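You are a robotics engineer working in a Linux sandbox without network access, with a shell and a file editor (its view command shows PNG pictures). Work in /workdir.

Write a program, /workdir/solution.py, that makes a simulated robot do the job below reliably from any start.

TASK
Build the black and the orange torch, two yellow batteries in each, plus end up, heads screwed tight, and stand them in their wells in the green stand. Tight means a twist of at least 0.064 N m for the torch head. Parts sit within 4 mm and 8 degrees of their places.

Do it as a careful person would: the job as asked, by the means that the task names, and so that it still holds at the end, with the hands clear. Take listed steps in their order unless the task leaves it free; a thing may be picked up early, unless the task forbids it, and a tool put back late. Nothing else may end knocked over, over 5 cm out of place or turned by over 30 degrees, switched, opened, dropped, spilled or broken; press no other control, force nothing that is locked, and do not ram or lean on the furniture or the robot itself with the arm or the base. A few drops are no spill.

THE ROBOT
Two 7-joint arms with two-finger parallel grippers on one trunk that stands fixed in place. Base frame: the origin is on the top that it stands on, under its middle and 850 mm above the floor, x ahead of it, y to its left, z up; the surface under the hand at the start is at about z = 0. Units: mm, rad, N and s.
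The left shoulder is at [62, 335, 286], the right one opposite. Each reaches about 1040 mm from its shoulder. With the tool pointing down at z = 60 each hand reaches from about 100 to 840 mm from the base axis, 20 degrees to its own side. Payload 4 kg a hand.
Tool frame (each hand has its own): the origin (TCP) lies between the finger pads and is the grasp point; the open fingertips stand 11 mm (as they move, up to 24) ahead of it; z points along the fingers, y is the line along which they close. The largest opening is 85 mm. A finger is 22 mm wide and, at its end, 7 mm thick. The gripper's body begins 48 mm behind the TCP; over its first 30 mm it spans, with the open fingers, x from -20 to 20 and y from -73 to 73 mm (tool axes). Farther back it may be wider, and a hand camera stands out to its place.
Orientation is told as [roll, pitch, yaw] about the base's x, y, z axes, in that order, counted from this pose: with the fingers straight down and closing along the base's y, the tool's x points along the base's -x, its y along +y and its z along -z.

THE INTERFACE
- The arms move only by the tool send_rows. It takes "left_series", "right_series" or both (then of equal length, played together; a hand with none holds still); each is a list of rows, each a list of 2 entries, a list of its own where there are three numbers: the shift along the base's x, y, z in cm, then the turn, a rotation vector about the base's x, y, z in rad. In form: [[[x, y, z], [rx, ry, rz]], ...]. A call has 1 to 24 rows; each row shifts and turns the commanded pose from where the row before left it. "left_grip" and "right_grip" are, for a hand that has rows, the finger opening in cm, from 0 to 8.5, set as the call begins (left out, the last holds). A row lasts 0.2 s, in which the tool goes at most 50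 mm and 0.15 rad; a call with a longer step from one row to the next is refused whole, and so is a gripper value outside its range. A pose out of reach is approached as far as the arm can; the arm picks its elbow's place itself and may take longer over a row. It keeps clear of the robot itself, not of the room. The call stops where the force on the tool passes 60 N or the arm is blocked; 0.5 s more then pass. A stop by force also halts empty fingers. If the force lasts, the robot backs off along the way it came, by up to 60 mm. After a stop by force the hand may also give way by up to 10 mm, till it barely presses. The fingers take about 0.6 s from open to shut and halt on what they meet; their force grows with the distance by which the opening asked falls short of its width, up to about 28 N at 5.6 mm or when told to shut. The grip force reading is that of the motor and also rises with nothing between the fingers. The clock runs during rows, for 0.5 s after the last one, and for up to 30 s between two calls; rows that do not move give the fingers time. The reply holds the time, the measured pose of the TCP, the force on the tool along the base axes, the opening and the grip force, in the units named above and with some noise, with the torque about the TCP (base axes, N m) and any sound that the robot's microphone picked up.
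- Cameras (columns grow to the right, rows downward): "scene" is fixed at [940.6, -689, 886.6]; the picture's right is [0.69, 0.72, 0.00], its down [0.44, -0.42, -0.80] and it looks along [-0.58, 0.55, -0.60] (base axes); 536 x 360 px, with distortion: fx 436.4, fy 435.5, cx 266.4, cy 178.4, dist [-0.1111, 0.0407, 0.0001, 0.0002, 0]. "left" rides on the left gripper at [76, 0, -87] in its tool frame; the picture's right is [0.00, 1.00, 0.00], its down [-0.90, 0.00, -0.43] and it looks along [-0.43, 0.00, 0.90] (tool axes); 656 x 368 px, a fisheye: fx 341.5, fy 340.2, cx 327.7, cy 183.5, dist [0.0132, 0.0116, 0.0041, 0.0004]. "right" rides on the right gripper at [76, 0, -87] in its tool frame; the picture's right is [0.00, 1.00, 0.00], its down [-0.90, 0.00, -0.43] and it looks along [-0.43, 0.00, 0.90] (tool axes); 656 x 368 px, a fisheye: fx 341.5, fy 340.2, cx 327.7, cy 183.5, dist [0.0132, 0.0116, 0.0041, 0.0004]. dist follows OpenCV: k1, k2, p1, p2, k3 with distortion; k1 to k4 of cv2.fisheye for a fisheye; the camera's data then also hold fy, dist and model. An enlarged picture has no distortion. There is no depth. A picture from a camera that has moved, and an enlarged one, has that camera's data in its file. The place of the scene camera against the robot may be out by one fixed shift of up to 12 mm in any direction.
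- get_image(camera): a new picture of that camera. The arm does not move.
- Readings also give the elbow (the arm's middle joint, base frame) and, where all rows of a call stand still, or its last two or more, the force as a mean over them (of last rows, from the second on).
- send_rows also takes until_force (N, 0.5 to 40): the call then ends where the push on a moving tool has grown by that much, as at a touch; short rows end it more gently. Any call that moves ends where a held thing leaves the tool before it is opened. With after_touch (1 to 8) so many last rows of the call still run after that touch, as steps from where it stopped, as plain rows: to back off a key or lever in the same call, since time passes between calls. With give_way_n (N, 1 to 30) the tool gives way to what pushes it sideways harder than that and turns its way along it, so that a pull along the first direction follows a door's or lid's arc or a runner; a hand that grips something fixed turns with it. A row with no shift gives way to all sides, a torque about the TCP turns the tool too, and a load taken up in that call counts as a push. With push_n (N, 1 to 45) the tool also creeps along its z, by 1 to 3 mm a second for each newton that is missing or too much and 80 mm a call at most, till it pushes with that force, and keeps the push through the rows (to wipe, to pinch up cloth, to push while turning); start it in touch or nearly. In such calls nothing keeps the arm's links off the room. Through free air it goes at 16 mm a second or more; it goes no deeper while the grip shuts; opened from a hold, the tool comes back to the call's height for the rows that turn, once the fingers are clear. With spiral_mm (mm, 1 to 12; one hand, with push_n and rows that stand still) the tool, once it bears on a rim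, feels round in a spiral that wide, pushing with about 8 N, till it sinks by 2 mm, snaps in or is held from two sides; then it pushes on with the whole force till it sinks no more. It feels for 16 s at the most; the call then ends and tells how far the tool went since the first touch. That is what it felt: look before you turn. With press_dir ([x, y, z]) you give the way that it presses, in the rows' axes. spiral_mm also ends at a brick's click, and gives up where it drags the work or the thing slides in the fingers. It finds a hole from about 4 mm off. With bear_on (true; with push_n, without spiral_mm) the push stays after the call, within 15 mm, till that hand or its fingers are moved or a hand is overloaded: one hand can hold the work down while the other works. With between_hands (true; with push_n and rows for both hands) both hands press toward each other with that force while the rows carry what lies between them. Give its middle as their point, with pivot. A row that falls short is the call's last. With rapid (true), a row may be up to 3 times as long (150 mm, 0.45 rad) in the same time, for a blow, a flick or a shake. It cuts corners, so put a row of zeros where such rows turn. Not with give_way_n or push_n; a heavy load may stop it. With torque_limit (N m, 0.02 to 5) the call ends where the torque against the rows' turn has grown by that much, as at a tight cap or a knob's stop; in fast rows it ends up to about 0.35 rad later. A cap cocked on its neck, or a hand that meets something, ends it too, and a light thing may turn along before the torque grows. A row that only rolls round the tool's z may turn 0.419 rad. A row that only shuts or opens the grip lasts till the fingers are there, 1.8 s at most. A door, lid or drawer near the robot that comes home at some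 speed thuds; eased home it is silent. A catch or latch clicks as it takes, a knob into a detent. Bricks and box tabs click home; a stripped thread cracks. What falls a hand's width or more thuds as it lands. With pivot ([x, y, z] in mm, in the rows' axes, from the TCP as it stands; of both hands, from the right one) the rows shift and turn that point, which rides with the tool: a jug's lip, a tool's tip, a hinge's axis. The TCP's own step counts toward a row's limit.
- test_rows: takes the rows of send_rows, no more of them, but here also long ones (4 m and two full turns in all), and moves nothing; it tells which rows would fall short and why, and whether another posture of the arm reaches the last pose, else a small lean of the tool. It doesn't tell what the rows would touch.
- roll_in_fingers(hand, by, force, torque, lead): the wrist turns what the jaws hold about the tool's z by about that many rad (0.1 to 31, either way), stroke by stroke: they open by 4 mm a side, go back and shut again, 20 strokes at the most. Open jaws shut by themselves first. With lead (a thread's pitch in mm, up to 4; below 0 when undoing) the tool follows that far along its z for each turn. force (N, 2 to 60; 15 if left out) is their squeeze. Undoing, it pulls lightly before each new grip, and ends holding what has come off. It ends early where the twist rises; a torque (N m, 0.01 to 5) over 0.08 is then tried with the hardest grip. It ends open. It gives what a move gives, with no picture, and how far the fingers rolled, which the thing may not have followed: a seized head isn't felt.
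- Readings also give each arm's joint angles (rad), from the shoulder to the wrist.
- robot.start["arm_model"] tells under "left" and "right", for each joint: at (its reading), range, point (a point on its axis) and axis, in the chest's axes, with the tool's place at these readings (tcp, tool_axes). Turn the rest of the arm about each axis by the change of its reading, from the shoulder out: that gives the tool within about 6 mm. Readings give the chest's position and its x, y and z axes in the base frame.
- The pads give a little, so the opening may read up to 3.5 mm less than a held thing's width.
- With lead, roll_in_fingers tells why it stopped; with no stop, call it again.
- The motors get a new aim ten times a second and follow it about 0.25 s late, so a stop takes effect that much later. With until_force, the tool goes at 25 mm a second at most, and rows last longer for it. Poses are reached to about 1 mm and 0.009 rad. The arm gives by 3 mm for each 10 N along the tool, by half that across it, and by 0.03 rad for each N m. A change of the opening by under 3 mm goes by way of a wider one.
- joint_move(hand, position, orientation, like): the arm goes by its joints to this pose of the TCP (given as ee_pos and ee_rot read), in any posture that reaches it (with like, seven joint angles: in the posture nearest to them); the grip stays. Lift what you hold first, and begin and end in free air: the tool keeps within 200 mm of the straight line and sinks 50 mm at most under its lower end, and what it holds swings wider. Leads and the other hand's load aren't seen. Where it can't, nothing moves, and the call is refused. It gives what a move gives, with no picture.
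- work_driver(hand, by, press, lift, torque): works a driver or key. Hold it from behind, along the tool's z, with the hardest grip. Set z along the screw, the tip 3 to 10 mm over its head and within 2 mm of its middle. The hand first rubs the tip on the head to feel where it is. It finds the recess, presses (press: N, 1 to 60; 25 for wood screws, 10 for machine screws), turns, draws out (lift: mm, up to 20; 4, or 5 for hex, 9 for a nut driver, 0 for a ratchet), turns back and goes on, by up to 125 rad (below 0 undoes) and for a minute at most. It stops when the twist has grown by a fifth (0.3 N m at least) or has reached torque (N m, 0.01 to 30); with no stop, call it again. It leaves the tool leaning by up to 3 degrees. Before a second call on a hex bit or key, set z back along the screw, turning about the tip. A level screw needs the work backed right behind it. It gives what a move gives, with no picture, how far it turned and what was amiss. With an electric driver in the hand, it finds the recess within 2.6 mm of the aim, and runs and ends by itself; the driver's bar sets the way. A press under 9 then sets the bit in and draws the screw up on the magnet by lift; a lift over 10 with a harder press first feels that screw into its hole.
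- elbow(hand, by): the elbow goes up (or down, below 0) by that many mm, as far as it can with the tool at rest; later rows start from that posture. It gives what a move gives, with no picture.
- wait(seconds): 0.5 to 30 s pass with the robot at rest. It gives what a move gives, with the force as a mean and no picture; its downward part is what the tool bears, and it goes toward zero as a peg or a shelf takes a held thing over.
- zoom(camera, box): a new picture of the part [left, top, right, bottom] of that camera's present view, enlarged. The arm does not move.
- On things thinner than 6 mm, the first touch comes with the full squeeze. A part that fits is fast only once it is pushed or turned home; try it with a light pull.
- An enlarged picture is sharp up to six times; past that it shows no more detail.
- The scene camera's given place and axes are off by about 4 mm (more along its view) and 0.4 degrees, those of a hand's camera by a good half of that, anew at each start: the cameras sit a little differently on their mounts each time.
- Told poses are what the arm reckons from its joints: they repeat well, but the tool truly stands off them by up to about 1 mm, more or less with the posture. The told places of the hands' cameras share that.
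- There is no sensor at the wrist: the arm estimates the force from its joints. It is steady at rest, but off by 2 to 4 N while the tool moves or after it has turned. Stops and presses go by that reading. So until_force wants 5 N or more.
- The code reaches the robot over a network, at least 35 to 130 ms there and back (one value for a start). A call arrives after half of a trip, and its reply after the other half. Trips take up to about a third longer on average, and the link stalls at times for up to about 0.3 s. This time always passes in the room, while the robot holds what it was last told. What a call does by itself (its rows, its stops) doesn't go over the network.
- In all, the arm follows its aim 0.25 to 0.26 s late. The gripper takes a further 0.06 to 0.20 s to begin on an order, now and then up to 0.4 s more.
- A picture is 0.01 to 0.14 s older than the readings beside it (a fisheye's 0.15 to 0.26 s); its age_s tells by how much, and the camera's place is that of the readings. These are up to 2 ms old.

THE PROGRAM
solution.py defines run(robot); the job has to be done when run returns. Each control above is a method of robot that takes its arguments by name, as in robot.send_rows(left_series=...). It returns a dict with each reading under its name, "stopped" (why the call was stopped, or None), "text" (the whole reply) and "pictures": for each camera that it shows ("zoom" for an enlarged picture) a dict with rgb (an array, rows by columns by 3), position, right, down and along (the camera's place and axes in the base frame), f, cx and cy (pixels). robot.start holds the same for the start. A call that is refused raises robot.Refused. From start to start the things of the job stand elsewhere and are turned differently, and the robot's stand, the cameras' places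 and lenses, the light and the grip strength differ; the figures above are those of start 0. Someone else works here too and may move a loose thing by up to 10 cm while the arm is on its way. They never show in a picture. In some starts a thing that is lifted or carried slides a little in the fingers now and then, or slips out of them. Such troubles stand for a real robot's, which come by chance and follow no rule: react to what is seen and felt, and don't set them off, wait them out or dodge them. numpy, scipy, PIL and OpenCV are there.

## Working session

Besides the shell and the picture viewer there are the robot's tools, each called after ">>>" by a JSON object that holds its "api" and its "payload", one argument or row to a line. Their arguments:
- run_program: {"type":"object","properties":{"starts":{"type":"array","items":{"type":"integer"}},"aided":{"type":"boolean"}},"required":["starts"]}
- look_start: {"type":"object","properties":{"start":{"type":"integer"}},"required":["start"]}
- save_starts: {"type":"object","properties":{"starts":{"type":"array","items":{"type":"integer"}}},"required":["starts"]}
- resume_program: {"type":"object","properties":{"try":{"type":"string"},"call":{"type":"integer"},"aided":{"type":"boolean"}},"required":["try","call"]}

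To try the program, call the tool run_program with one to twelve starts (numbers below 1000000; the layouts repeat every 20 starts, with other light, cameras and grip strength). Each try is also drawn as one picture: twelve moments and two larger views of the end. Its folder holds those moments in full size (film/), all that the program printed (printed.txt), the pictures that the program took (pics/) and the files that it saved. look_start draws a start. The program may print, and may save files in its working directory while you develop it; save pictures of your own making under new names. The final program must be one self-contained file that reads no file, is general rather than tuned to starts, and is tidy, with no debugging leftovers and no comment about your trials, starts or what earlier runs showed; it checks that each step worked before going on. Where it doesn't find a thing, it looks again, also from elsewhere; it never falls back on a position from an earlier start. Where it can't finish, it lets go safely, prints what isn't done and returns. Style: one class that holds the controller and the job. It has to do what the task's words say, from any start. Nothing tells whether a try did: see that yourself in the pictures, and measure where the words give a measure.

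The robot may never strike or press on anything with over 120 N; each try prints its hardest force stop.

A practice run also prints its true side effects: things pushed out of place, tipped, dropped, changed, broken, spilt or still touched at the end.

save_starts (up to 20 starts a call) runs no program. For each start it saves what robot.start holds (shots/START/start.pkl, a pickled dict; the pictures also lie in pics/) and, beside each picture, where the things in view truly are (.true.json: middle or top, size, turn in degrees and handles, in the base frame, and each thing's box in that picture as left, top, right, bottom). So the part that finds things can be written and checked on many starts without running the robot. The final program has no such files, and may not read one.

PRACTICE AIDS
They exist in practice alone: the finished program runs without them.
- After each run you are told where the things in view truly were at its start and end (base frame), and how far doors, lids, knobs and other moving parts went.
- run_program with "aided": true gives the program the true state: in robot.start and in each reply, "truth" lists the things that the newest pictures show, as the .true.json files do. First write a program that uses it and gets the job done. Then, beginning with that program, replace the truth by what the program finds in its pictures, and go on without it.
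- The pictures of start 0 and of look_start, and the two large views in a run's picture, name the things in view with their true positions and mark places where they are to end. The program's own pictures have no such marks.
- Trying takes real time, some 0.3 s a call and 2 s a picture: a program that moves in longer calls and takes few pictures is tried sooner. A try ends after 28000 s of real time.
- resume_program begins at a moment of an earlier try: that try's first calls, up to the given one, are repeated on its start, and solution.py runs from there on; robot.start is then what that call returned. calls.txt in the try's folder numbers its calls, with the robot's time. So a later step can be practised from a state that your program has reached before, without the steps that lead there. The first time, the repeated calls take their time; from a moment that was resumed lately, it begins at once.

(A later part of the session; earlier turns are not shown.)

>>> {"api": "run_program", "payload": {
  "starts": [52,53,54,55,56,57,58,59,60,61,64,65],
  "aided": true
}}

```text
start 52: the program ran to its end; ended at 398 s after 262 calls; force stops 0; side effects: none; picture: runs/017_start52/film.png
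truly, at the start (base frame, mm): torch barrel middle [388.0, 220.0, 162.0], turned -81.0 degrees; long life battery middle [538.0, 162.0, 25.0], turned 114.0 degrees; long life battery middle [121.0, -7.0, 25.0], turned 149.0 degrees; torch barrel middle [47.0, -109.0, 61.0], turned 66.0 degrees; long life battery middle [139.0, -204.0, 25.0], turned -114.0 degrees; long life battery middle [176.0, -69.0, 25.0], turned 141.0 degrees; torch head middle [373.0, 127.0, 51.0], turned -90.0 degrees; torch head middle [242.0, -157.0, 15.0], turned -32.0 degrees; black torch switch middle [370.0, 215.0, 181.0], slid to -0.0 (shut 0.0, open 7.0); torch head middle [550.0, -358.0, 135.0], turned -82.0 degrees; blue torch switch middle [531.0, -360.0, 87.0], slid to 0.0 (shut 0.0, open 7.0); optical fibre middle [399.0, -2.0, 60.0]; alkaline battery middle [347.0, -296.0, 29.0], turned -40.0 degrees; torch head middle [550.0, -423.0, 135.0], turned -102.0 degrees; torch middle [549.0, -358.0, 69.0], turned -82.0 degrees; rechargeable battery middle [295.0, -294.0, 29.0], turned -90.0 degrees
truly, at the end (base frame, mm): torch barrel middle [444.0, -232.0, 67.0], turned -150.0 degrees; long life battery middle [444.0, -234.0, 47.0], turned 47.0 degrees; long life battery middle [444.0, -234.0, 97.0], turned 111.0 degrees; torch barrel middle [279.0, 27.0, 16.0], turned -87.0 degrees; long life battery middle [139.0, -204.0, 25.0], turned -114.0 degrees; long life battery middle [176.0, -69.0, 25.0], turned 141.0 degrees; torch head middle [444.0, -233.0, 133.0], turned 150.0 degrees; torch head middle [242.0, -157.0, 15.0], turned -32.0 degrees; tester contact slider middle [280.0, -527.0, 40.0], slid to 30.0 (shut 0.0, open 30.0); battery test button middle [242.0, -520.0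, 26.0], slid to -0.0 (shut 0.0, open 3.0); acrylic post middle [145.0, 564.0, 39.0], turned -90.0 degrees; acrylic post middle [145.0, 516.0, 39.0], turned -90.0 degrees; battery tester middle [267.0, -485.0, 24.0], turned -90.0 degrees; blackened torch bulb middle [415.0, -500.0, 19.0], turned -90.0 degrees; post holder middle [145.0, 540.0, 10.0], turned -90.0 degrees; torch head middle [550.0, -488.0, 135.0], turned -87.0 degrees
truly, parts that move: black torch switch slides from 0 (shut) to 7 (open) mm: -0 at the start, -0 to -0 on the way, -0 at the end; blue torch switch slides from 0 (shut) to 7 (open) mm: 0 at the start, 0 to 0 on the way, 0 at the end; orange torch switch slides from 0 (shut) to 7 (open) mm: 0 at the start, 0 to 0 on the way, 0 at the end; limit switch roller lever turns from 0 (shut) to 9 (open) degrees: -0 at the start, -0 to -0 on the way, -0 at the end; sprung fixture plate slides from 0 (shut) to 4 (open) mm: -0 at the start, -0 to -0 on the way, -0 at the end; tester contact slider slides from 0 (shut) to 30 (open) mm: 30 at the start, 30 to 30 on the way, 30 at the end; battery test button slides from 0 (shut) to 3 (open) mm: -0 at the start, -0 to -0 on the way, -0 at the end; black torch tail spring slides from 0 (shut) to 4 (open) mm: -0 at the start, -0 to -0 on the way, -0 at the end
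#191 the orange barrel slipped from the right hand
#200 no hand can grip the orange barrel
#202 no hand can grip the orange barrel
#259 Stopped: not to be found: orange barrel. Not done: put the orange barrel in the tube; load the orange barrel; screw on the orange head; stand the orange torch in its well.

start 53: the program ran to its end; ended at 568 s after 313 calls; force stops 0; side effects: none; picture: runs/017_start53/film.png
truly, at the start (base frame, mm): torch barrel middle [388.0, 220.0, 162.0], turned -81.0 degrees; long life battery middle [165.0, -154.0, 25.0], turned -144.0 degrees; long life battery middle [112.0, -82.0, 25.0], turned 49.0 degrees; torch barrel middle [339.0, -97.0, 61.0], turned 88.0 degrees; long life battery middle [283.0, 161.0, 25.0], turned 21.0 degrees; long life battery middle [215.0, -183.0, 25.0], turned 16.0 degrees; torch head middle [373.0, 127.0, 51.0], turned -90.0 degrees; torch head middle [288.0, -170.0, 15.0], turned -36.0 degrees; inspection lamp switch middle [525.0, -148.0, 441.0], turned to -18.0 degrees (shut -18.0, open 18.0); black torch switch middle [370.0, 215.0, 181.0], slid to -0.0 (shut 0.0, open 7.0); optical fibre middle [422.0, 224.0, 97.0]; optical fibre middle [359.0, 259.0, 106.0]; orange torch switch middle [358.0, -97.0, 79.0], slid to 0.0 (shut 0.0, open 7.0); optical fibre middle [489.0, -98.0, 56.0]; torch head middle [550.0, -358.0, 135.0], turned -82.0 degrees; sprung fixture plate middle [374.0, 195.0, 57.0], slid to -0.0 (shut 0.0, open 4.0)
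truly, at the end (base frame, mm): torch barrel middle [445.0, -234.0, 67.0], turned -151.0 degrees; long life battery middle [444.0, -318.0, 47.0], turned 165.0 degrees; long life battery middle [444.0, -235.0, 97.0], turned 34.0 degrees; torch barrel middle [445.0, -317.0, 67.0], turned 180.0 degrees; long life battery middle [445.0, -235.0, 47.0], turned -25.0 degrees; long life battery middle [444.0, -318.0, 97.0], turned -37.0 degrees; torch head middle [445.0, -234.0, 133.0], turned 157.0 degrees; torch head middle [445.0, -318.0, 133.0], turned -87.0 degrees; tester contact slider middle [280.0, -527.0, 40.0], slid to 30.0 (shut 0.0, open 30.0); battery test button middle [242.0, -520.0, 26.0], slid to -0.0 (shut 0.0, open 3.0); acrylic post middle [145.0, 564.0, 39.0], turned -90.0 degrees; battery tester middle [267.0, -485.0, 24.0], turned -90.0 degrees; acrylic post middle [145.0, 516.0, 39.0], turned -90.0 degrees; blackened torch bulb middle [415.0, -500.0, 19.0], turned -90.0 degrees; post holder middle [145.0, 540.0, 10.0], turned -90.0 degrees; torch head middle [550.0, -488.0, 135.0], turned -87.0 degrees
truly, parts that move: inspection lamp switch turns from -18 (shut) to 18 (open) degrees: -18 at the start, -18 to -18 on the way, -18 at the end; black torch switch slides from 0 (shut) to 7 (open) mm: -0 at the start, -0 to -0 on the way, -0 at the end; orange torch switch slides from 0 (shut) to 7 (open) mm: 0 at the start, 0 to 0 on the way, -0 at the end; sprung fixture plate slides from 0 (shut) to 4 (open) mm: -0 at the start, -0 to 0.1 on the way, -0 at the end; blue torch switch slides from 0 (shut) to 7 (open) mm: 0 at the start, 0 to 0 on the way, 0 at the end; red torch switch slides from 0 (shut) to 7 (open) mm: 0 at the start, 0 to 0 on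 the way, 0 at the end; tester contact slider slides from 0 (shut) to 30 (open) mm: 30 at the start, 30 to 30 on the way, 30 at the end; battery test button slides from 0 (shut) to 3 (open) mm: -0 at the start, -0 to -0 on the way, -0 at the end
#310 Both torches are built and stand in their wells.

start 54: the program ran to its end; ended at 535 s after 308 calls; force stops 0; side effects: none; picture: runs/017_start54/film.png
truly, at the start (base frame, mm): torch barrel middle [338.0, 220.0, 162.0], turned -81.0 degrees; long life battery middle [136.0, -183.0, 25.0], turned 17.0 degrees; long life battery middle [108.0, -66.0, 25.0], turned 117.0 degrees; torch barrel middle [252.0, -156.0, 61.0], turned 48.0 degrees; long life battery middle [217.0, 116.0, 25.0], turned -27.0 degrees; long life battery middle [326.0, -135.0, 25.0], turned 157.0 degrees; torch head middle [323.0, 127.0, 51.0], turned -90.0 degrees; torch head middle [242.0, -53.0, 15.0], turned -82.0 degrees; inspection lamp switch middle [475.0, -148.0, 441.0], turned to -18.0 degrees (shut -18.0, open 18.0); black torch switch middle [320.0, 215.0, 181.0], slid to -0.0 (shut 0.0, open 7.0); optical fibre middle [372.0, 224.0, 97.0]; optical fibre middle [309.0, 259.0, 106.0]; optical fibre middle [349.0, -2.0, 60.0]; sprung fixture plate middle [324.0, 195.0, 57.0], slid to -0.0 (shut 0.0, open 4.0); torch head middle [500.0, -358.0, 135.0], turned -82.0 degrees; alkaline battery middle [297.0, -296.0, 29.0], turned -40.0 degrees
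truly, at the end (base frame, mm): torch barrel middle [395.0, -233.0, 67.0], turned 119.0 degrees; long life battery middle [396.0, -317.0, 97.0], turned 98.0 degrees; long life battery middle [396.0, -317.0, 47.0], turned -152.0 degrees; torch barrel middle [395.0, -317.0, 67.0], turned -45.0 degrees; long life battery middle [394.0, -232.0, 47.0], turned 177.0 degrees; long life battery middle [394.0, -232.0, 97.0], turned 34.0 degrees; torch head middle [394.0, -233.0, 133.0], turned -7.0 degrees; torch head middle [395.0, -317.0, 133.0], turned -14.0 degrees; tester contact slider middle [230.0, -527.0, 40.0], slid to 30.0 (shut 0.0, open 30.0); torch head middle [500.0, -488.0, 135.0], turned -87.0 degrees; battery test button middle [192.0, -520.0, 26.0], slid to -0.0 (shut 0.0, open 3.0); blackened torch bulb middle [365.0, -500.0, 19.0], turned -90.0 degrees; green torch switch middle [480.0, -489.0, 87.0], slid to 0.0 (shut 0.0, open 7.0); battery tester middle [217.0, -485.0, 24.0], turned -90.0 degrees; torch head middle [500.0, -423.0, 135.0], turned -102.0 degrees; torch bulb middle [365.0, -460.0, 19.0], turned -90.0 degrees
truly, parts that move: inspection lamp switch turns from -18 (shut) to 18 (open) degrees: -18 at the start, -18 to -18 on the way, -18 at the end; black torch switch slides from 0 (shut) to 7 (open) mm: -0 at the start, -0 to -0 on the way, -0 at the end; sprung fixture plate slides from 0 (shut) to 4 (open) mm: -0 at the start, -0 to 0.5 on the way, -0 at the end; orange torch switch slides from 0 (shut) to 7 (open) mm: 0 at the start, 0 to 0 on the way, -0 at the end; limit switch roller lever turns from 0 (shut) to 9 (open) degrees: -0 at the start, -0 to 0.7 on the way, -0 at the end; blue torch switch slides from 0 (shut) to 7 (open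) mm: 0 at the start, 0 to 0 on the way, 0 at the end; red torch switch slides from 0 (shut) to 7 (open) mm: 0 at the start, 0 to 0 on the way, 0 at the end; tester contact slider slides from 0 (shut) to 30 (open) mm: 30 at the start, 30 to 30 on the way, 30 at the end
#305 Both torches are built and stand in their wells.

start 55: the program ran to its end; ended at 566 s after 356 calls; force stops 0; side effects: none; picture: runs/017_start55/film.png
truly, at the start (base frame, mm): torch barrel middle [388.0, 271.0, 162.0], turned -81.0 degrees; long life battery middle [92.0, 7.0, 25.0], turned 58.0 degrees; long life battery middle [243.0, -14.0, 25.0], turned 162.0 degrees; torch barrel middle [264.0, -159.0, 61.0], turned 175.0 degrees; long life battery middle [168.0, -1.0, 25.0], turned 172.0 degrees; long life battery middle [330.0, -108.0, 25.0], turned 88.0 degrees; torch head middle [373.0, 177.0, 51.0], turned -90.0 degrees; torch head middle [256.0, -81.0, 15.0], turned -80.0 degrees; black torch switch middle [370.0, 265.0, 181.0], slid to -0.0 (shut 0.0, open 7.0); orange torch switch middle [265.0, -140.0, 79.0], slid to 0.0 (shut 0.0, open 7.0); optical fibre middle [358.0, 309.0, 106.0]; optical fibre middle [422.0, 274.0, 97.0]; sprung fixture plate middle [374.0, 245.0, 57.0], slid to -0.0 (shut 0.0, open 4.0); limit switch roller lever middle [343.0, 116.0, 26.0], turned to -0.0 degrees (shut 0.0, open 9.0); torch head middle [550.0, -308.0, 135.0], turned -82.0 degrees; alkaline battery middle [347.0, -246.0, 29.0], turned -40.0 degrees
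truly, at the end (base frame, mm): torch barrel middle [444.0, -183.0, 67.0], turned -121.0 degrees; long life battery middle [444.0, -268.0, 97.0], turned 57.0 degrees; torch barrel middle [444.0, -267.0, 67.0], turned -120.0 degrees; long life battery middle [444.0, -184.0, 97.0], turned 178.0 degrees; long life battery middle [444.0, -268.0, 47.0], turned 98.0 degrees; torch head middle [444.0, -183.0, 133.0], turned -55.0 degrees; torch head middle [444.0, -267.0, 133.0], turned -73.0 degrees; tester contact slider middle [280.0, -477.0, 40.0], slid to 30.0 (shut 0.0, open 30.0); battery test button middle [242.0, -470.0, 26.0], slid to -0.0 (shut 0.0, open 3.0); acrylic post middle [145.0, 614.0, 39.0], turned -90.0 degrees; battery tester middle [268.0, -435.0, 24.0], turned -90.0 degrees; post holder middle [145.0, 590.0, 10.0], turned -90.0 degrees; blackened torch bulb middle [415.0, -450.0, 19.0], turned -90.0 degrees; torch head middle [550.0, -438.0, 135.0], turned -87.0 degrees; torch bulb middle [415.0, -410.0, 19.0], turned -90.0 degrees; bulb rack middle [415.0, -430.0, 8.0], turned -90.0 degrees
truly, parts that move: black torch switch slides from 0 (shut) to 7 (open) mm: -0 at the start, -0 to -0 on the way, -0 at the end; orange torch switch slides from 0 (shut) to 7 (open) mm: 0 at the start, 0 to 7 on the way, 7 at the end; sprung fixture plate slides from 0 (shut) to 4 (open) mm: -0 at the start, -0 to 0.1 on the way, -0 at the end; limit switch roller lever turns from 0 (shut) to 9 (open) degrees: -0 at the start, -0 to -0 on the way, -0 at the end; blue torch switch slides from 0 (shut) to 7 (open) mm: 0 at the start, 0 to 0 on the way, 0 at the end; red torch switch slides from 0 (shut) to 7 (open) mm: 0 at the start, 0 to 0 on the way, 0 at the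 end; tester contact slider slides from 0 (shut) to 30 (open) mm: 30 at the start, 30 to 30 on the way, 30 at the end; battery test button slides from 0 (shut) to 3 (open) mm: -0 at the start, -0 to -0 on the way, -0 at the end
#72 the left hand missed the yellow battery
#74 the yellow battery is not where it was
#117 the yellow battery slipped from the left hand
#353 Both torches are built and stand in their wells.

start 56: the program ran to its end; ended at 569 s after 321 calls; force stops 0; side effects: none; picture: runs/017_start56/film.png
truly, at the start (base frame, mm): torch barrel middle [388.0, 170.0, 162.0], turned -81.0 degrees; long life battery middle [263.0, -22.0, 25.0], turned 120.0 degrees; long life battery middle [314.0, -154.0, 25.0], turned 152.0 degrees; torch barrel middle [162.0, 92.0, 61.0], turned 134.0 degrees; long life battery middle [129.0, -193.0, 25.0], turned 150.0 degrees; long life battery middle [168.0, -23.0, 25.0], turned 95.0 degrees; torch head middle [373.0, 77.0, 51.0], turned -90.0 degrees; torch head middle [245.0, -145.0, 15.0], turned -81.0 degrees; black torch switch middle [370.0, 165.0, 181.0], slid to -0.0 (shut 0.0, open 7.0); torch head middle [550.0, -408.0, 135.0], turned -82.0 degrees; optical fibre middle [422.0, 174.0, 97.0]; optical fibre middle [359.0, 209.0, 106.0]; torch head middle [550.0, -473.0, 135.0], turned -102.0 degrees; blue torch switch middle [531.0, -410.0, 87.0], slid to 0.0 (shut 0.0, open 7.0); sprung fixture plate middle [374.0, 145.0, 57.0], slid to -0.0 (shut 0.0, open 4.0); torch middle [549.0, -408.0, 69.0], turned -82.0 degrees
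truly, at the end (base frame, mm): torch barrel middle [444.0, -283.0, 67.0], turned 164.0 degrees; torch barrel middle [445.0, -367.0, 67.0], turned -150.0 degrees; long life battery middle [445.0, -368.0, 97.0], turned 143.0 degrees; torch head middle [444.0, -283.0, 133.0], turned 5.0 degrees; torch head middle [446.0, -367.0, 133.0], turned -120.0 degrees; tester contact slider middle [280.0, -577.0, 40.0], slid to 30.0 (shut 0.0, open 30.0); battery test button middle [242.0, -570.0, 26.0], slid to -0.0 (shut 0.0, open 3.0); battery tester middle [267.0, -535.0, 24.0], turned -90.0 degrees; blackened torch bulb middle [415.0, -550.0, 19.0], turned -90.0 degrees; torch head middle [550.0, -538.0, 135.0], turned -87.0 degrees; torch bulb middle [415.0, -510.0, 19.0], turned -90.0 degrees; rechargeable battery middle [295.0, -401.0, 29.0], turned -65.0 degrees; bulb rack middle [415.0, -530.0, 8.0], turned -90.0 degrees; alkaline battery middle [243.0, -399.0, 29.0], turned -115.0 degrees; torch bulb middle [415.0, -470.0, 19.0], turned -90.0 degrees; zinc carbon battery middle [347.0, -403.0, 29.0], turned -15.0 degrees
truly, parts that move: black torch switch slides from 0 (shut) to 7 (open) mm: -0 at the start, -0 to -0 on the way, -0 at the end; blue torch switch slides from 0 (shut) to 7 (open) mm: 0 at the start, 0 to 0 on the way, 0 at the end; sprung fixture plate slides from 0 (shut) to 4 (open) mm: -0 at the start, -0 to 0.6 on the way, -0 at the end; orange torch switch slides from 0 (shut) to 7 (open) mm: 0 at the start, 0 to 0 on the way, -0 at the end; red torch switch slides from 0 (shut) to 7 (open) mm: 0 at the start, 0 to 0 on the way, 0 at the end; tester contact slider slides from 0 (shut) to 30 (open) mm: 30 at the start, 30 to 30 on the way, 30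 at the end; battery test button slides from 0 (shut) to 3 (open) mm: -0 at the start, -0 to -0 on the way, -0 at the end; limit switch roller lever turns from 0 (shut) to 9 (open) degrees: -0 at the start, -0 to 0.9 on the way, -0 at the end
#114 send_rows was refused: row 1 steps farther than a row can; nothing moved
#234 the yellow battery is not where it was
#320 Both torches are built and stand in their wells.

start 57: the program ran to its end; ended at 318 s after 316 calls; force stops 0; side effects: barrel/cap is still touched; picture: runs/017_start57/film.png
truly, at the start (base frame, mm): torch barrel middle [388.0, 170.0, 162.0], turned -81.0 degrees; long life battery middle [168.0, 87.0, 25.0], turned 39.0 degrees; long life battery middle [249.0, -134.0, 25.0], turned -178.0 degrees; torch barrel middle [214.0, -53.0, 61.0], turned 52.0 degrees; long life battery middle [295.0, -174.0, 25.0], turned -2.0 degrees; long life battery middle [348.0, -142.0, 25.0], turned -109.0 degrees; torch head middle [373.0, 77.0, 51.0], turned -90.0 degrees; torch head middle [253.0, -247.0, 15.0], turned -59.0 degrees; black torch switch middle [370.0, 165.0, 181.0], slid to -0.0 (shut 0.0, open 7.0); optical fibre middle [359.0, 209.0, 106.0]; optical fibre middle [422.0, 174.0, 97.0]; torch head middle [550.0, -408.0, 135.0], turned -82.0 degrees; sprung fixture plate middle [374.0, 145.0, 57.0], slid to -0.0 (shut 0.0, open 4.0); alkaline battery middle [347.0, -346.0, 29.0], turned -40.0 degrees; rechargeable battery middle [295.0, -344.0, 29.0], turned -90.0 degrees; torch head middle [550.0, -473.0, 135.0], turned -102.0 degrees
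truly, at the end (base frame, mm): torch barrel middle [388.0, 170.0, 162.0], turned -82.0 degrees; long life battery middle [388.0, 171.0, 145.0], turned 43.0 degrees; long life battery middle [249.0, -134.0, 25.0], turned -178.0 degrees; torch barrel middle [214.0, -53.0, 61.0], turned 52.0 degrees; long life battery middle [295.0, -174.0, 25.0], turned -2.0 degrees; long life battery middle [391.0, 165.0, 194.0], turned -93.0 degrees; torch head middle [280.0, -579.0, 286.0], turned 13.0 degrees; torch head middle [253.0, -247.0, 15.0], turned -59.0 degrees; tester contact slider middle [280.0, -577.0, 40.0], slid to 30.0 (shut 0.0, open 30.0); battery test button middle [242.0, -570.0, 26.0], slid to -0.0 (shut 0.0, open 3.0); battery tester middle [267.0, -535.0, 24.0], turned -90.0 degrees; acrylic post middle [145.0, 514.0, 39.0], turned -90.0 degrees; blackened torch bulb middle [415.0, -550.0, 19.0], turned -90.0 degrees; acrylic post middle [145.0, 466.0, 39.0], turned -90.0 degrees; torch head middle [550.0, -538.0, 135.0], turned -87.0 degrees; torch bulb middle [415.0, -510.0, 19.0], turned -90.0 degrees
truly, parts that move: black torch switch slides from 0 (shut) to 7 (open) mm: -0 at the start, -0 to -0 on the way, -0 at the end; sprung fixture plate slides from 0 (shut) to 4 (open) mm: -0 at the start, -0 to -0 on the way, -0 at the end; red torch switch slides from 0 (shut) to 7 (open) mm: 0 at the start, 0 to 0 on the way, 0 at the end; tester contact slider slides from 0 (shut) to 30 (open) mm: 30 at the start, 30 to 30 on the way, 30 at the end; battery test button slides from 0 (shut) to 3 (open) mm: -0 at the start, -0 to -0 on the way, -0 at the end; limit switch roller lever turns from 0 (shut) to 9 (open) degrees: -0 at the start, -0 to -0 on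 the way, -0 at the end; orange torch switch slides from 0 (shut) to 7 (open) mm: 0 at the start, 0 to 0 on the way, 0 at the end
#60 the left hand missed the yellow battery
#62 the yellow battery is not where it was
#146 no clear way for the right arm
#161 no clear way for the right arm
#163 send_rows was refused: row 1 steps farther than a row can; nothing moved
#298 no clear way for the right arm
#298 Stopped: the black head could not be put into the black rim. Not done: screw on the b
#313 no clear way for the right arm

start 58: the program ran to its end; ended at 537 s after 302 calls; force stops 0; side effects: none; picture: runs/017_start58/film.png
truly, at the start (base frame, mm): torch barrel middle [388.0, 220.0, 162.0], turned -81.0 degrees; long life battery middle [99.0, -77.0, 25.0], turned -65.0 degrees; long life battery middle [500.0, 157.0, 25.0], turned 177.0 degrees; torch barrel middle [228.0, 23.0, 61.0], turned 74.0 degrees; long life battery middle [370.0, -139.0, 25.0], turned -167.0 degrees; long life battery middle [93.0, 25.0, 25.0], turned 1.0 degrees; torch head middle [373.0, 127.0, 51.0], turned -90.0 degrees; torch head middle [304.0, -125.0, 15.0], turned -69.0 degrees; inspection lamp switch middle [525.0, -148.0, 441.0], turned to -18.0 degrees (shut -18.0, open 18.0); black torch switch middle [370.0, 215.0, 181.0], slid to -0.0 (shut 0.0, open 7.0); optical fibre middle [359.0, 259.0, 106.0]; optical fibre middle [422.0, 224.0, 97.0]; sprung fixture plate middle [374.0, 195.0, 57.0], slid to -0.0 (shut 0.0, open 4.0); limit switch roller lever middle [343.0, 65.0, 26.0], turned to -0.0 degrees (shut 0.0, open 9.0); banana plug middle [498.0, 109.0, 6.0], turned -62.0 degrees; torch head middle [550.0, -358.0, 135.0], turned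 -82.0 degrees
truly, at the end (base frame, mm): torch barrel middle [445.0, -233.0, 67.0], turned -89.0 degrees; long life battery middle [445.0, -318.0, 97.0], turned -117.0 degrees; long life battery middle [446.0, -233.0, 47.0], turned 173.0 degrees; torch barrel middle [446.0, -317.0, 67.0], turned 165.0 degrees; long life battery middle [446.0, -233.0, 97.0], turned -141.0 degrees; long life battery middle [445.0, -318.0, 47.0], turned 161.0 degrees; torch head middle [445.0, -233.0, 133.0], turned -128.0 degrees; torch head middle [446.0, -318.0, 133.0], turned -153.0 degrees; tester contact slider middle [280.0, -527.0, 40.0], slid to 30.0 (shut 0.0, open 30.0); battery test button middle [242.0, -520.0, 26.0], slid to -0.0 (shut 0.0, open 3.0); acrylic post middle [145.0, 564.0, 39.0], turned -90.0 degrees; acrylic post middle [145.0, 516.0, 39.0], turned -90.0 degrees; battery tester middle [267.0, -485.0, 24.0], turned -90.0 degrees; blackened torch bulb middle [415.0, -500.0, 19.0], turned -90.0 degrees; post holder middle [145.0, 540.0, 10.0], turned -90.0 degrees; torch head middle [550.0, -488.0, 135.0], turned -87.0 degrees
truly, parts that move: inspection lamp switch turns from -18 (shut) to 18 (open) degrees: -18 at the start, -18 to -18 on the way, -18 at the end; black torch switch slides from 0 (shut) to 7 (open) mm: -0 at the start, -0 to -0 on the way, -0 at the end; sprung fixture plate slides from 0 (shut) to 4 (open) mm: -0 at the start, -0 to -0 on the way, -0 at the end; limit switch roller lever turns from 0 (shut) to 9 (open) degrees: -0 at the start, -0 to -0 on the way, -0 at the end; orange torch switch slides from 0 (shut) to 7 (open) mm: 0 at the start, 0 to 0 on the way, -0 at the end; blue torch switch slides from 0 (shut) to 7 (open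) mm: 0 at the start, 0 to 0 on the way, 0 at the end; red torch switch slides from 0 (shut) to 7 (open) mm: 0 at the start, 0 to 0 on the way, 0 at the end; tester contact slider slides from 0 (shut) to 30 (open) mm: 30 at the start, 30 to 30 on the way, 30 at the end
#299 Both torches are built and stand in their wells.

start 59: the program ran to its end; ended at 495 s after 295 calls; force stops 0; side effects: none; picture: runs/017_start59/film.png
truly, at the start (base frame, mm): torch barrel middle [338.0, 271.0, 162.0], turned -81.0 degrees; long life battery middle [46.0, -141.0, 25.0], turned 166.0 degrees; long life battery middle [209.0, -157.0, 25.0], turned -39.0 degrees; torch barrel middle [101.0, -95.0, 61.0], turned -89.0 degrees; long life battery middle [317.0, -116.0, 25.0], turned -147.0 degrees; long life battery middle [154.0, -40.0, 25.0], turned 92.0 degrees; torch head middle [323.0, 177.0, 51.0], turned -90.0 degrees; torch head middle [242.0, -56.0, 15.0], turned -57.0 degrees; black torch switch middle [320.0, 265.0, 181.0], slid to -0.0 (shut 0.0, open 7.0); optical fibre middle [372.0, 274.0, 97.0]; optical fibre middle [308.0, 309.0, 106.0]; sprung fixture plate middle [324.0, 245.0, 57.0], slid to -0.0 (shut 0.0, open 4.0); optical fibre middle [350.0, 48.0, 60.0]; torch head middle [500.0, -308.0, 135.0], turned -82.0 degrees; banana plug middle [448.0, 159.0, 6.0], turned -62.0 degrees; limit switch roller lever middle [293.0, 116.0, 26.0], turned to -0.0 degrees (shut 0.0, open 9.0)
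truly, at the end (base frame, mm): torch barrel middle [395.0, -182.0, 67.0], turned -105.0 degrees; long life battery middle [396.0, -267.0, 97.0], turned 47.0 degrees; long life battery middle [396.0, -267.0, 47.0], turned -143.0 degrees; torch barrel middle [395.0, -266.0, 67.0], turned -120.0 degrees; long life battery middle [396.0, -183.0, 97.0], turned -127.0 degrees; long life battery middle [396.0, -183.0, 47.0], turned 133.0 degrees; torch head middle [396.0, -182.0, 133.0], turned -147.0 degrees; torch head middle [396.0, -266.0, 133.0], turned -144.0 degrees; tester contact slider middle [230.0, -477.0, 40.0], slid to 30.0 (shut 0.0, open 30.0); torch head middle [500.0, -438.0, 135.0], turned -87.0 degrees; battery test button middle [192.0, -470.0, 26.0], slid to -0.0 (shut 0.0, open 3.0); blackened torch bulb middle [365.0, -450.0, 19.0], turned -90.0 degrees; acrylic post middle [95.0, 566.0, 39.0], turned -90.0 degrees; acrylic post middle [95.0, 614.0, 39.0], turned -90.0 degrees; green torch switch middle [481.0, -439.0, 87.0], slid to 0.0 (shut 0.0, open 7.0); battery tester middle [218.0, -435.0, 24.0], turned -90.0 degrees
truly, parts that move: black torch switch slides from 0 (shut) to 7 (open) mm: -0 at the start, -0 to -0 on the way, -0 at the end; sprung fixture plate slides from 0 (shut) to 4 (open) mm: -0 at the start, -0 to 0.2 on the way, -0 at the end; limit switch roller lever turns from 0 (shut) to 9 (open) degrees: -0 at the start, -0 to -0 on the way, -0 at the end; blue torch switch slides from 0 (shut) to 7 (open) mm: 0 at the start, 0 to 0 on the way, 0 at the end; orange torch switch slides from 0 (shut) to 7 (open) mm: 0 at the start, 0 to 0 on the way, -0 at the end; red torch switch slides from 0 (shut) to 7 (open) mm: 0 at the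 start, 0 to 0 on the way, 0 at the end; tester contact slider slides from 0 (shut) to 30 (open) mm: 30 at the start, 30 to 30 on the way, 30 at the end; battery test button slides from 0 (shut) to 3 (open) mm: -0 at the start, -0 to -0 on the way, -0 at the end
#293 Both torches are built and stand in their wells.

start 60: the program ran to its end; ended at 140 s after 115 calls; force stops 0; side effects: tw cell0 is still touched; picture: runs/017_start60/film.png
truly, at the start (base frame, mm): torch barrel middle [338.0, 270.0, 162.0], turned -81.0 degrees; long life battery middle [493.0, 229.0, 25.0], turned -31.0 degrees; long life battery middle [284.0, -174.0, 25.0], turned -2.0 degrees; torch barrel middle [287.0, -124.0, 61.0], turned -67.0 degrees; long life battery middle [71.0, -133.0, 25.0], turned 52.0 degrees; long life battery middle [157.0, 161.0, 25.0], turned 106.0 degrees; torch head middle [323.0, 177.0, 51.0], turned -90.0 degrees; torch head middle [207.0, -97.0, 15.0], turned -87.0 degrees; inspection lamp switch middle [475.0, -98.0, 441.0], turned to -18.0 degrees (shut -18.0, open 18.0); torch head middle [500.0, -308.0, 135.0], turned -82.0 degrees; torch head middle [500.0, -373.0, 135.0], turned -102.0 degrees; black torch switch middle [320.0, 265.0, 181.0], slid to -0.0 (shut 0.0, open 7.0); torch head middle [500.0, -438.0, 135.0], turned -87.0 degrees; red torch switch middle [481.0, -369.0, 87.0], slid to 0.0 (shut 0.0, open 7.0); torch middle [499.0, -308.0, 69.0], turned -82.0 degrees; torch middle [499.0, -372.0, 69.0], turned -102.0 degrees
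truly, at the end (base frame, mm): torch barrel middle [338.0, 270.0, 162.0], turned -81.0 degrees; long life battery middle [291.0, 588.0, 287.0], turned -25.0 degrees; long life battery middle [284.0, -174.0, 25.0], turned -2.0 degrees; torch barrel middle [287.0, -124.0, 61.0], turned -67.0 degrees; long life battery middle [71.0, -133.0, 25.0], turned 52.0 degrees; long life battery middle [157.0, 161.0, 25.0], turned 106.0 degrees; torch head middle [323.0, 177.0, 51.0], turned -90.0 degrees; torch head middle [207.0, -97.0, 15.0], turned -87.0 degrees; tester contact slider middle [230.0, -477.0, 40.0], slid to 30.0 (shut 0.0, open 30.0); torch head middle [500.0, -438.0, 135.0], turned -87.0 degrees; battery test button middle [192.0, -470.0, 26.0], slid to -0.0 (shut 0.0, open 3.0); blackened torch bulb middle [365.0, -450.0, 19.0], turned -90.0 degrees; acrylic post middle [95.0, 566.0, 39.0], turned -90.0 degrees; green torch switch middle [481.0, -439.0, 87.0], slid to 0.0 (shut 0.0, open 7.0); acrylic post middle [95.0, 614.0, 39.0], turned -90.0 degrees; battery tester middle [217.0, -435.0, 24.0], turned -90.0 degrees
truly, parts that move: inspection lamp switch turns from -18 (shut) to 18 (open) degrees: -18 at the start, -18 to -18 on the way, -18 at the end; black torch switch slides from 0 (shut) to 7 (open) mm: -0 at the start, -0 to -0 on the way, -0 at the end; red torch switch slides from 0 (shut) to 7 (open) mm: 0 at the start, 0 to 0 on the way, 0 at the end; orange torch switch slides from 0 (shut) to 7 (open) mm: 0 at the start, 0 to 0 on the way, 0 at the end; sprung fixture plate slides from 0 (shut) to 4 (open) mm: -0 at the start, -0 to -0 on the way, -0 at the end; blue torch switch slides from 0 (shut) to 7 (open) mm: 0 at the start, 0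 to 0 on the way, 0 at the end; tester contact slider slides from 0 (shut) to 30 (open) mm: 30 at the start, 30 to 30 on the way, 30 at the end; battery test button slides from 0 (shut) to 3 (open) mm: -0 at the start, -0 to -0 on the way, -0 at the end
#65 the left hand missed the yellow battery
#67 the yellow battery is not where it was
#86 the yellow battery slipped from the left hand
#89 the yellow battery is not where it was
#107 the black rim is not to be seen
#110 there is no room to set the yellow battery down
#110 Stopped: the yellow battery could not be put into the black rim. Not done: load the b
#110 there is no room to set the yellow battery down

start 61: the program ran to its end; ended at 527 s after 306 calls; force stops 0; side effects: none; picture: runs/017_start61/film.png
truly, at the start (base frame, mm): torch barrel middle [388.0, 170.0, 162.0], turned -81.0 degrees; long life battery middle [272.0, -200.0, 25.0], turned 123.0 degrees; long life battery middle [205.0, -276.0, 25.0], turned 170.0 degrees; torch barrel middle [188.0, -91.0, 61.0], turned 55.0 degrees; long life battery middle [261.0, 125.0, 25.0], turned -134.0 degrees; long life battery middle [217.0, -198.0, 25.0], turned -85.0 degrees; torch head middle [373.0, 77.0, 51.0], turned -90.0 degrees; torch head middle [330.0, -262.0, 15.0], turned -65.0 degrees; inspection lamp switch middle [525.0, -198.0, 441.0], turned to -18.0 degrees (shut -18.0, open 18.0); black torch switch middle [370.0, 165.0, 181.0], slid to -0.0 (shut 0.0, open 7.0); optical fibre middle [359.0, 209.0, 106.0]; optical fibre middle [422.0, 174.0, 97.0]; sprung fixture plate middle [374.0, 145.0, 57.0], slid to -0.0 (shut 0.0, open 4.0); limit switch roller lever middle [343.0, 15.0, 26.0], turned to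 -0.0 degrees (shut 0.0, open 9.0); torch head middle [550.0, -408.0, 135.0], turned -82.0 degrees; alkaline battery middle [347.0, -346.0, 29.0], turned -40.0 degrees
truly, at the end (base frame, mm): torch barrel middle [444.0, -284.0, 67.0], turned -136.0 degrees; long life battery middle [444.0, -285.0, 97.0], turned 102.0 degrees; long life battery middle [444.0, -367.0, 97.0], turned 150.0 degrees; torch barrel middle [445.0, -366.0, 67.0], turned -150.0 degrees; long life battery middle [444.0, -285.0, 47.0], turned -148.0 degrees; long life battery middle [445.0, -367.0, 47.0], turned -73.0 degrees; torch head middle [445.0, -284.0, 133.0], turned 138.0 degrees; torch head middle [445.0, -367.0, 133.0], turned -107.0 degrees; tester contact slider middle [280.0, -577.0, 40.0], slid to 30.0 (shut 0.0, open 30.0); battery test button middle [242.0, -570.0, 26.0], slid to -0.0 (shut 0.0, open 3.0); battery tester middle [267.0, -535.0, 24.0], turned -90.0 degrees; acrylic post middle [145.0, 514.0, 39.0], turned -90.0 degrees; blackened torch bulb middle [415.0, -550.0, 19.0], turned -90.0 degrees; torch head middle [550.0, -538.0, 135.0], turned -87.0 degrees; acrylic post middle [145.0, 466.0, 39.0], turned -90.0 degrees; torch bulb middle [415.0, -510.0, 19.0], turned -90.0 degrees
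truly, parts that move: inspection lamp switch turns from -18 (shut) to 18 (open) degrees: -18 at the start, -18 to -18 on the way, -18 at the end; black torch switch slides from 0 (shut) to 7 (open) mm: -0 at the start, -0 to -0 on the way, -0 at the end; sprung fixture plate slides from 0 (shut) to 4 (open) mm: -0 at the start, -0 to -0 on the way, -0 at the end; limit switch roller lever turns from 0 (shut) to 9 (open) degrees: -0 at the start, -0 to -0 on the way, -0 at the end; orange torch switch slides from 0 (shut) to 7 (open) mm: 0 at the start, 0 to 0 on the way, -0 at the end; tester contact slider slides from 0 (shut) to 30 (open) mm: 30 at the start, 30 to 30 on the way, 30 at the end; battery test button slides from 0 (shut) to 3 (open) mm: -0 at the start, -0 to -0 on the way, -0 at the end
#305 Both torches are built and stand in their wells.

start 64: the program ran to its end; ended at 571 s after 343 calls; force stops 0; side effects: none; picture: runs/017_start64/film.png
truly, at the start (base frame, mm): torch barrel middle [388.0, 221.0, 162.0], turned -81.0 degrees; long life battery middle [276.0, 70.0, 25.0], turned -44.0 degrees; long life battery middle [247.0, -125.0, 25.0], turned 55.0 degrees; torch barrel middle [165.0, -126.0, 61.0], turned 114.0 degrees; long life battery middle [284.0, -70.0, 25.0], turned 7.0 degrees; long life battery middle [430.0, -152.0, 25.0], turned -62.0 degrees; torch head middle [373.0, 127.0, 51.0], turned -90.0 degrees; torch head middle [260.0, -195.0, 15.0], turned -99.0 degrees; inspection lamp switch middle [525.0, -148.0, 441.0], turned to -18.0 degrees (shut -18.0, open 18.0); black torch switch middle [370.0, 215.0, 181.0], slid to -0.0 (shut 0.0, open 7.0); optical fibre middle [358.0, 259.0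, 106.0]; optical fibre middle [422.0, 224.0, 97.0]; sprung fixture plate middle [374.0, 195.0, 57.0], slid to -0.0 (shut 0.0, open 4.0); orange torch switch middle [183.0, -119.0, 79.0], slid to 0.0 (shut 0.0, open 7.0); limit switch roller lever middle [343.0, 66.0, 26.0], turned to -0.0 degrees (shut 0.0, open 9.0); torch head middle [550.0, -358.0, 135.0], turned -82.0 degrees
truly, at the end (base frame, mm): torch barrel middle [445.0, -232.0, 67.0], turned -121.0 degrees; long life battery middle [446.0, -233.0, 47.0], turned -86.0 degrees; long life battery middle [445.0, -317.0, 97.0], turned 59.0 degrees; torch barrel middle [444.0, -316.0, 67.0], turned -122.0 degrees; long life battery middle [446.0, -233.0, 97.0], turned 0.0 degrees; long life battery middle [444.0, -317.0, 47.0], turned -61.0 degrees; torch head middle [446.0, -232.0, 133.0], turned -174.0 degrees; torch head middle [445.0, -316.0, 133.0], turned -35.0 degrees; tester contact slider middle [280.0, -527.0, 40.0], slid to 30.0 (shut 0.0, open 30.0); battery test button middle [242.0, -520.0, 26.0], slid to -0.0 (shut 0.0, open 3.0); acrylic post middle [145.0, 564.0, 39.0], turned -90.0 degrees; battery tester middle [268.0, -485.0, 24.0], turned -90.0 degrees; acrylic post middle [145.0, 516.0, 39.0], turned -90.0 degrees; blackened torch bulb middle [415.0, -500.0, 19.0], turned -90.0 degrees; post holder middle [145.0, 540.0, 10.0], turned -90.0 degrees; torch head middle [550.0, -488.0, 135.0], turned -87.0 degrees
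truly, parts that move: inspection lamp switch turns from -18 (shut) to 18 (open) degrees: -18 at the start, -18 to -18 on the way, -18 at the end; black torch switch slides from 0 (shut) to 7 (open) mm: -0 at the start, -0 to -0 on the way, -0 at the end; sprung fixture plate slides from 0 (shut) to 4 (open) mm: -0 at the start, -0 to 0.2 on the way, -0 at the end; orange torch switch slides from 0 (shut) to 7 (open) mm: 0 at the start, 0 to 7 on the way, 7 at the end; limit switch roller lever turns from 0 (shut) to 9 (open) degrees: -0 at the start, -0 to 0.1 on the way, -0 at the end; tester contact slider slides from 0 (shut) to 30 (open) mm: 30 at the start, 30 to 30 on the way, 30 at the end; battery test button slides from 0 (shut) to 3 (open) mm: -0 at the start, -0 to -0 on the way, -0 at the end
#205 the orange barrel did not go into the tube
#341 Both torches are built and stand in their wells.

start 65: the program ran to its end; ended at 513 s after 295 calls; force stops 0; side effects: none; picture: runs/017_start65/film.png
truly, at the start (base frame, mm): torch barrel middle [338.0, 271.0, 162.0], turned -81.0 degrees; long life battery middle [172.0, -122.0, 25.0], turned -176.0 degrees; long life battery middle [244.0, -77.0, 25.0], turned 82.0 degrees; torch barrel middle [83.0, -67.0, 61.0], turned 130.0 degrees; long life battery middle [227.0, 125.0, 25.0], turned -79.0 degrees; long life battery middle [52.0, -186.0, 25.0], turned -12.0 degrees; torch head middle [323.0, 177.0, 51.0], turned -90.0 degrees; torch head middle [192.0, -17.0, 15.0], turned -39.0 degrees; black torch switch middle [320.0, 265.0, 181.0], slid to -0.0 (shut 0.0, open 7.0); optical fibre middle [372.0, 274.0, 97.0]; optical fibre middle [308.0, 309.0, 106.0]; optical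 fibre middle [350.0, 48.0, 60.0]; torch head middle [500.0, -308.0, 135.0], turned -82.0 degrees; sprung fixture plate middle [324.0, 245.0, 57.0], slid to -0.0 (shut 0.0, open 4.0); blue torch switch middle [481.0, -310.0, 87.0], slid to 0.0 (shut 0.0, open 7.0); alkaline battery middle [297.0, -246.0, 29.0], turned -40.0 degrees
truly, at the end (base frame, mm): torch barrel middle [395.0, -184.0, 67.0], turned -105.0 degrees; long life battery middle [394.0, -268.0, 47.0], turned -160.0 degrees; long life battery middle [395.0, -185.0, 97.0], turned 97.0 degrees; torch barrel middle [394.0, -267.0, 67.0], turned -136.0 degrees; long life battery middle [395.0, -185.0, 47.0], turned -101.0 degrees; long life battery middle [394.0, -267.0, 97.0], turned -6.0 degrees; torch head middle [395.0, -184.0, 133.0], turned -143.0 degrees; torch head middle [394.0, -267.0, 133.0], turned -59.0 degrees; tester contact slider middle [230.0, -477.0, 40.0], slid to 30.0 (shut 0.0, open 30.0); battery test button middle [192.0, -470.0, 26.0], slid to -0.0 (shut 0.0, open 3.0); torch head middle [500.0, -438.0, 135.0], turned -87.0 degrees; blackened torch bulb middle [365.0, -450.0, 19.0], turned -90.0 degrees; acrylic post middle [95.0, 566.0, 39.0], turned -90.0 degrees; acrylic post middle [95.0, 614.0, 39.0], turned -90.0 degrees; green torch switch middle [481.0, -439.0, 87.0], slid to 0.0 (shut 0.0, open 7.0); battery tester middle [218.0, -435.0, 24.0], turned -90.0 degrees
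truly, parts that move: black torch switch slides from 0 (shut) to 7 (open) mm: -0 at the start, -0 to -0 on the way, -0 at the end; sprung fixture plate slides from 0 (shut) to 4 (open) mm: -0 at the start, -0 to -0 on the way, -0 at the end; blue torch switch slides from 0 (shut) to 7 (open) mm: 0 at the start, 0 to 0 on the way, 0 at the end; orange torch switch slides from 0 (shut) to 7 (open) mm: 0 at the start, 0 to 0 on the way, -0 at the end; red torch switch slides from 0 (shut) to 7 (open) mm: 0 at the start, 0 to 0 on the way, 0 at the end; tester contact slider slides from 0 (shut) to 30 (open) mm: 30 at the start, 30 to 30 on the way, 30 at the end; battery test button slides from 0 (shut) to 3 (open) mm: -0 at the start, -0 to -0 on the way, -0 at the end; green torch switch slides from 0 (shut) to 7 (open) mm: 0 at the start, 0 to 0 on the way, 0 at the end
#292 Both torches are built and stand in their wells.
```

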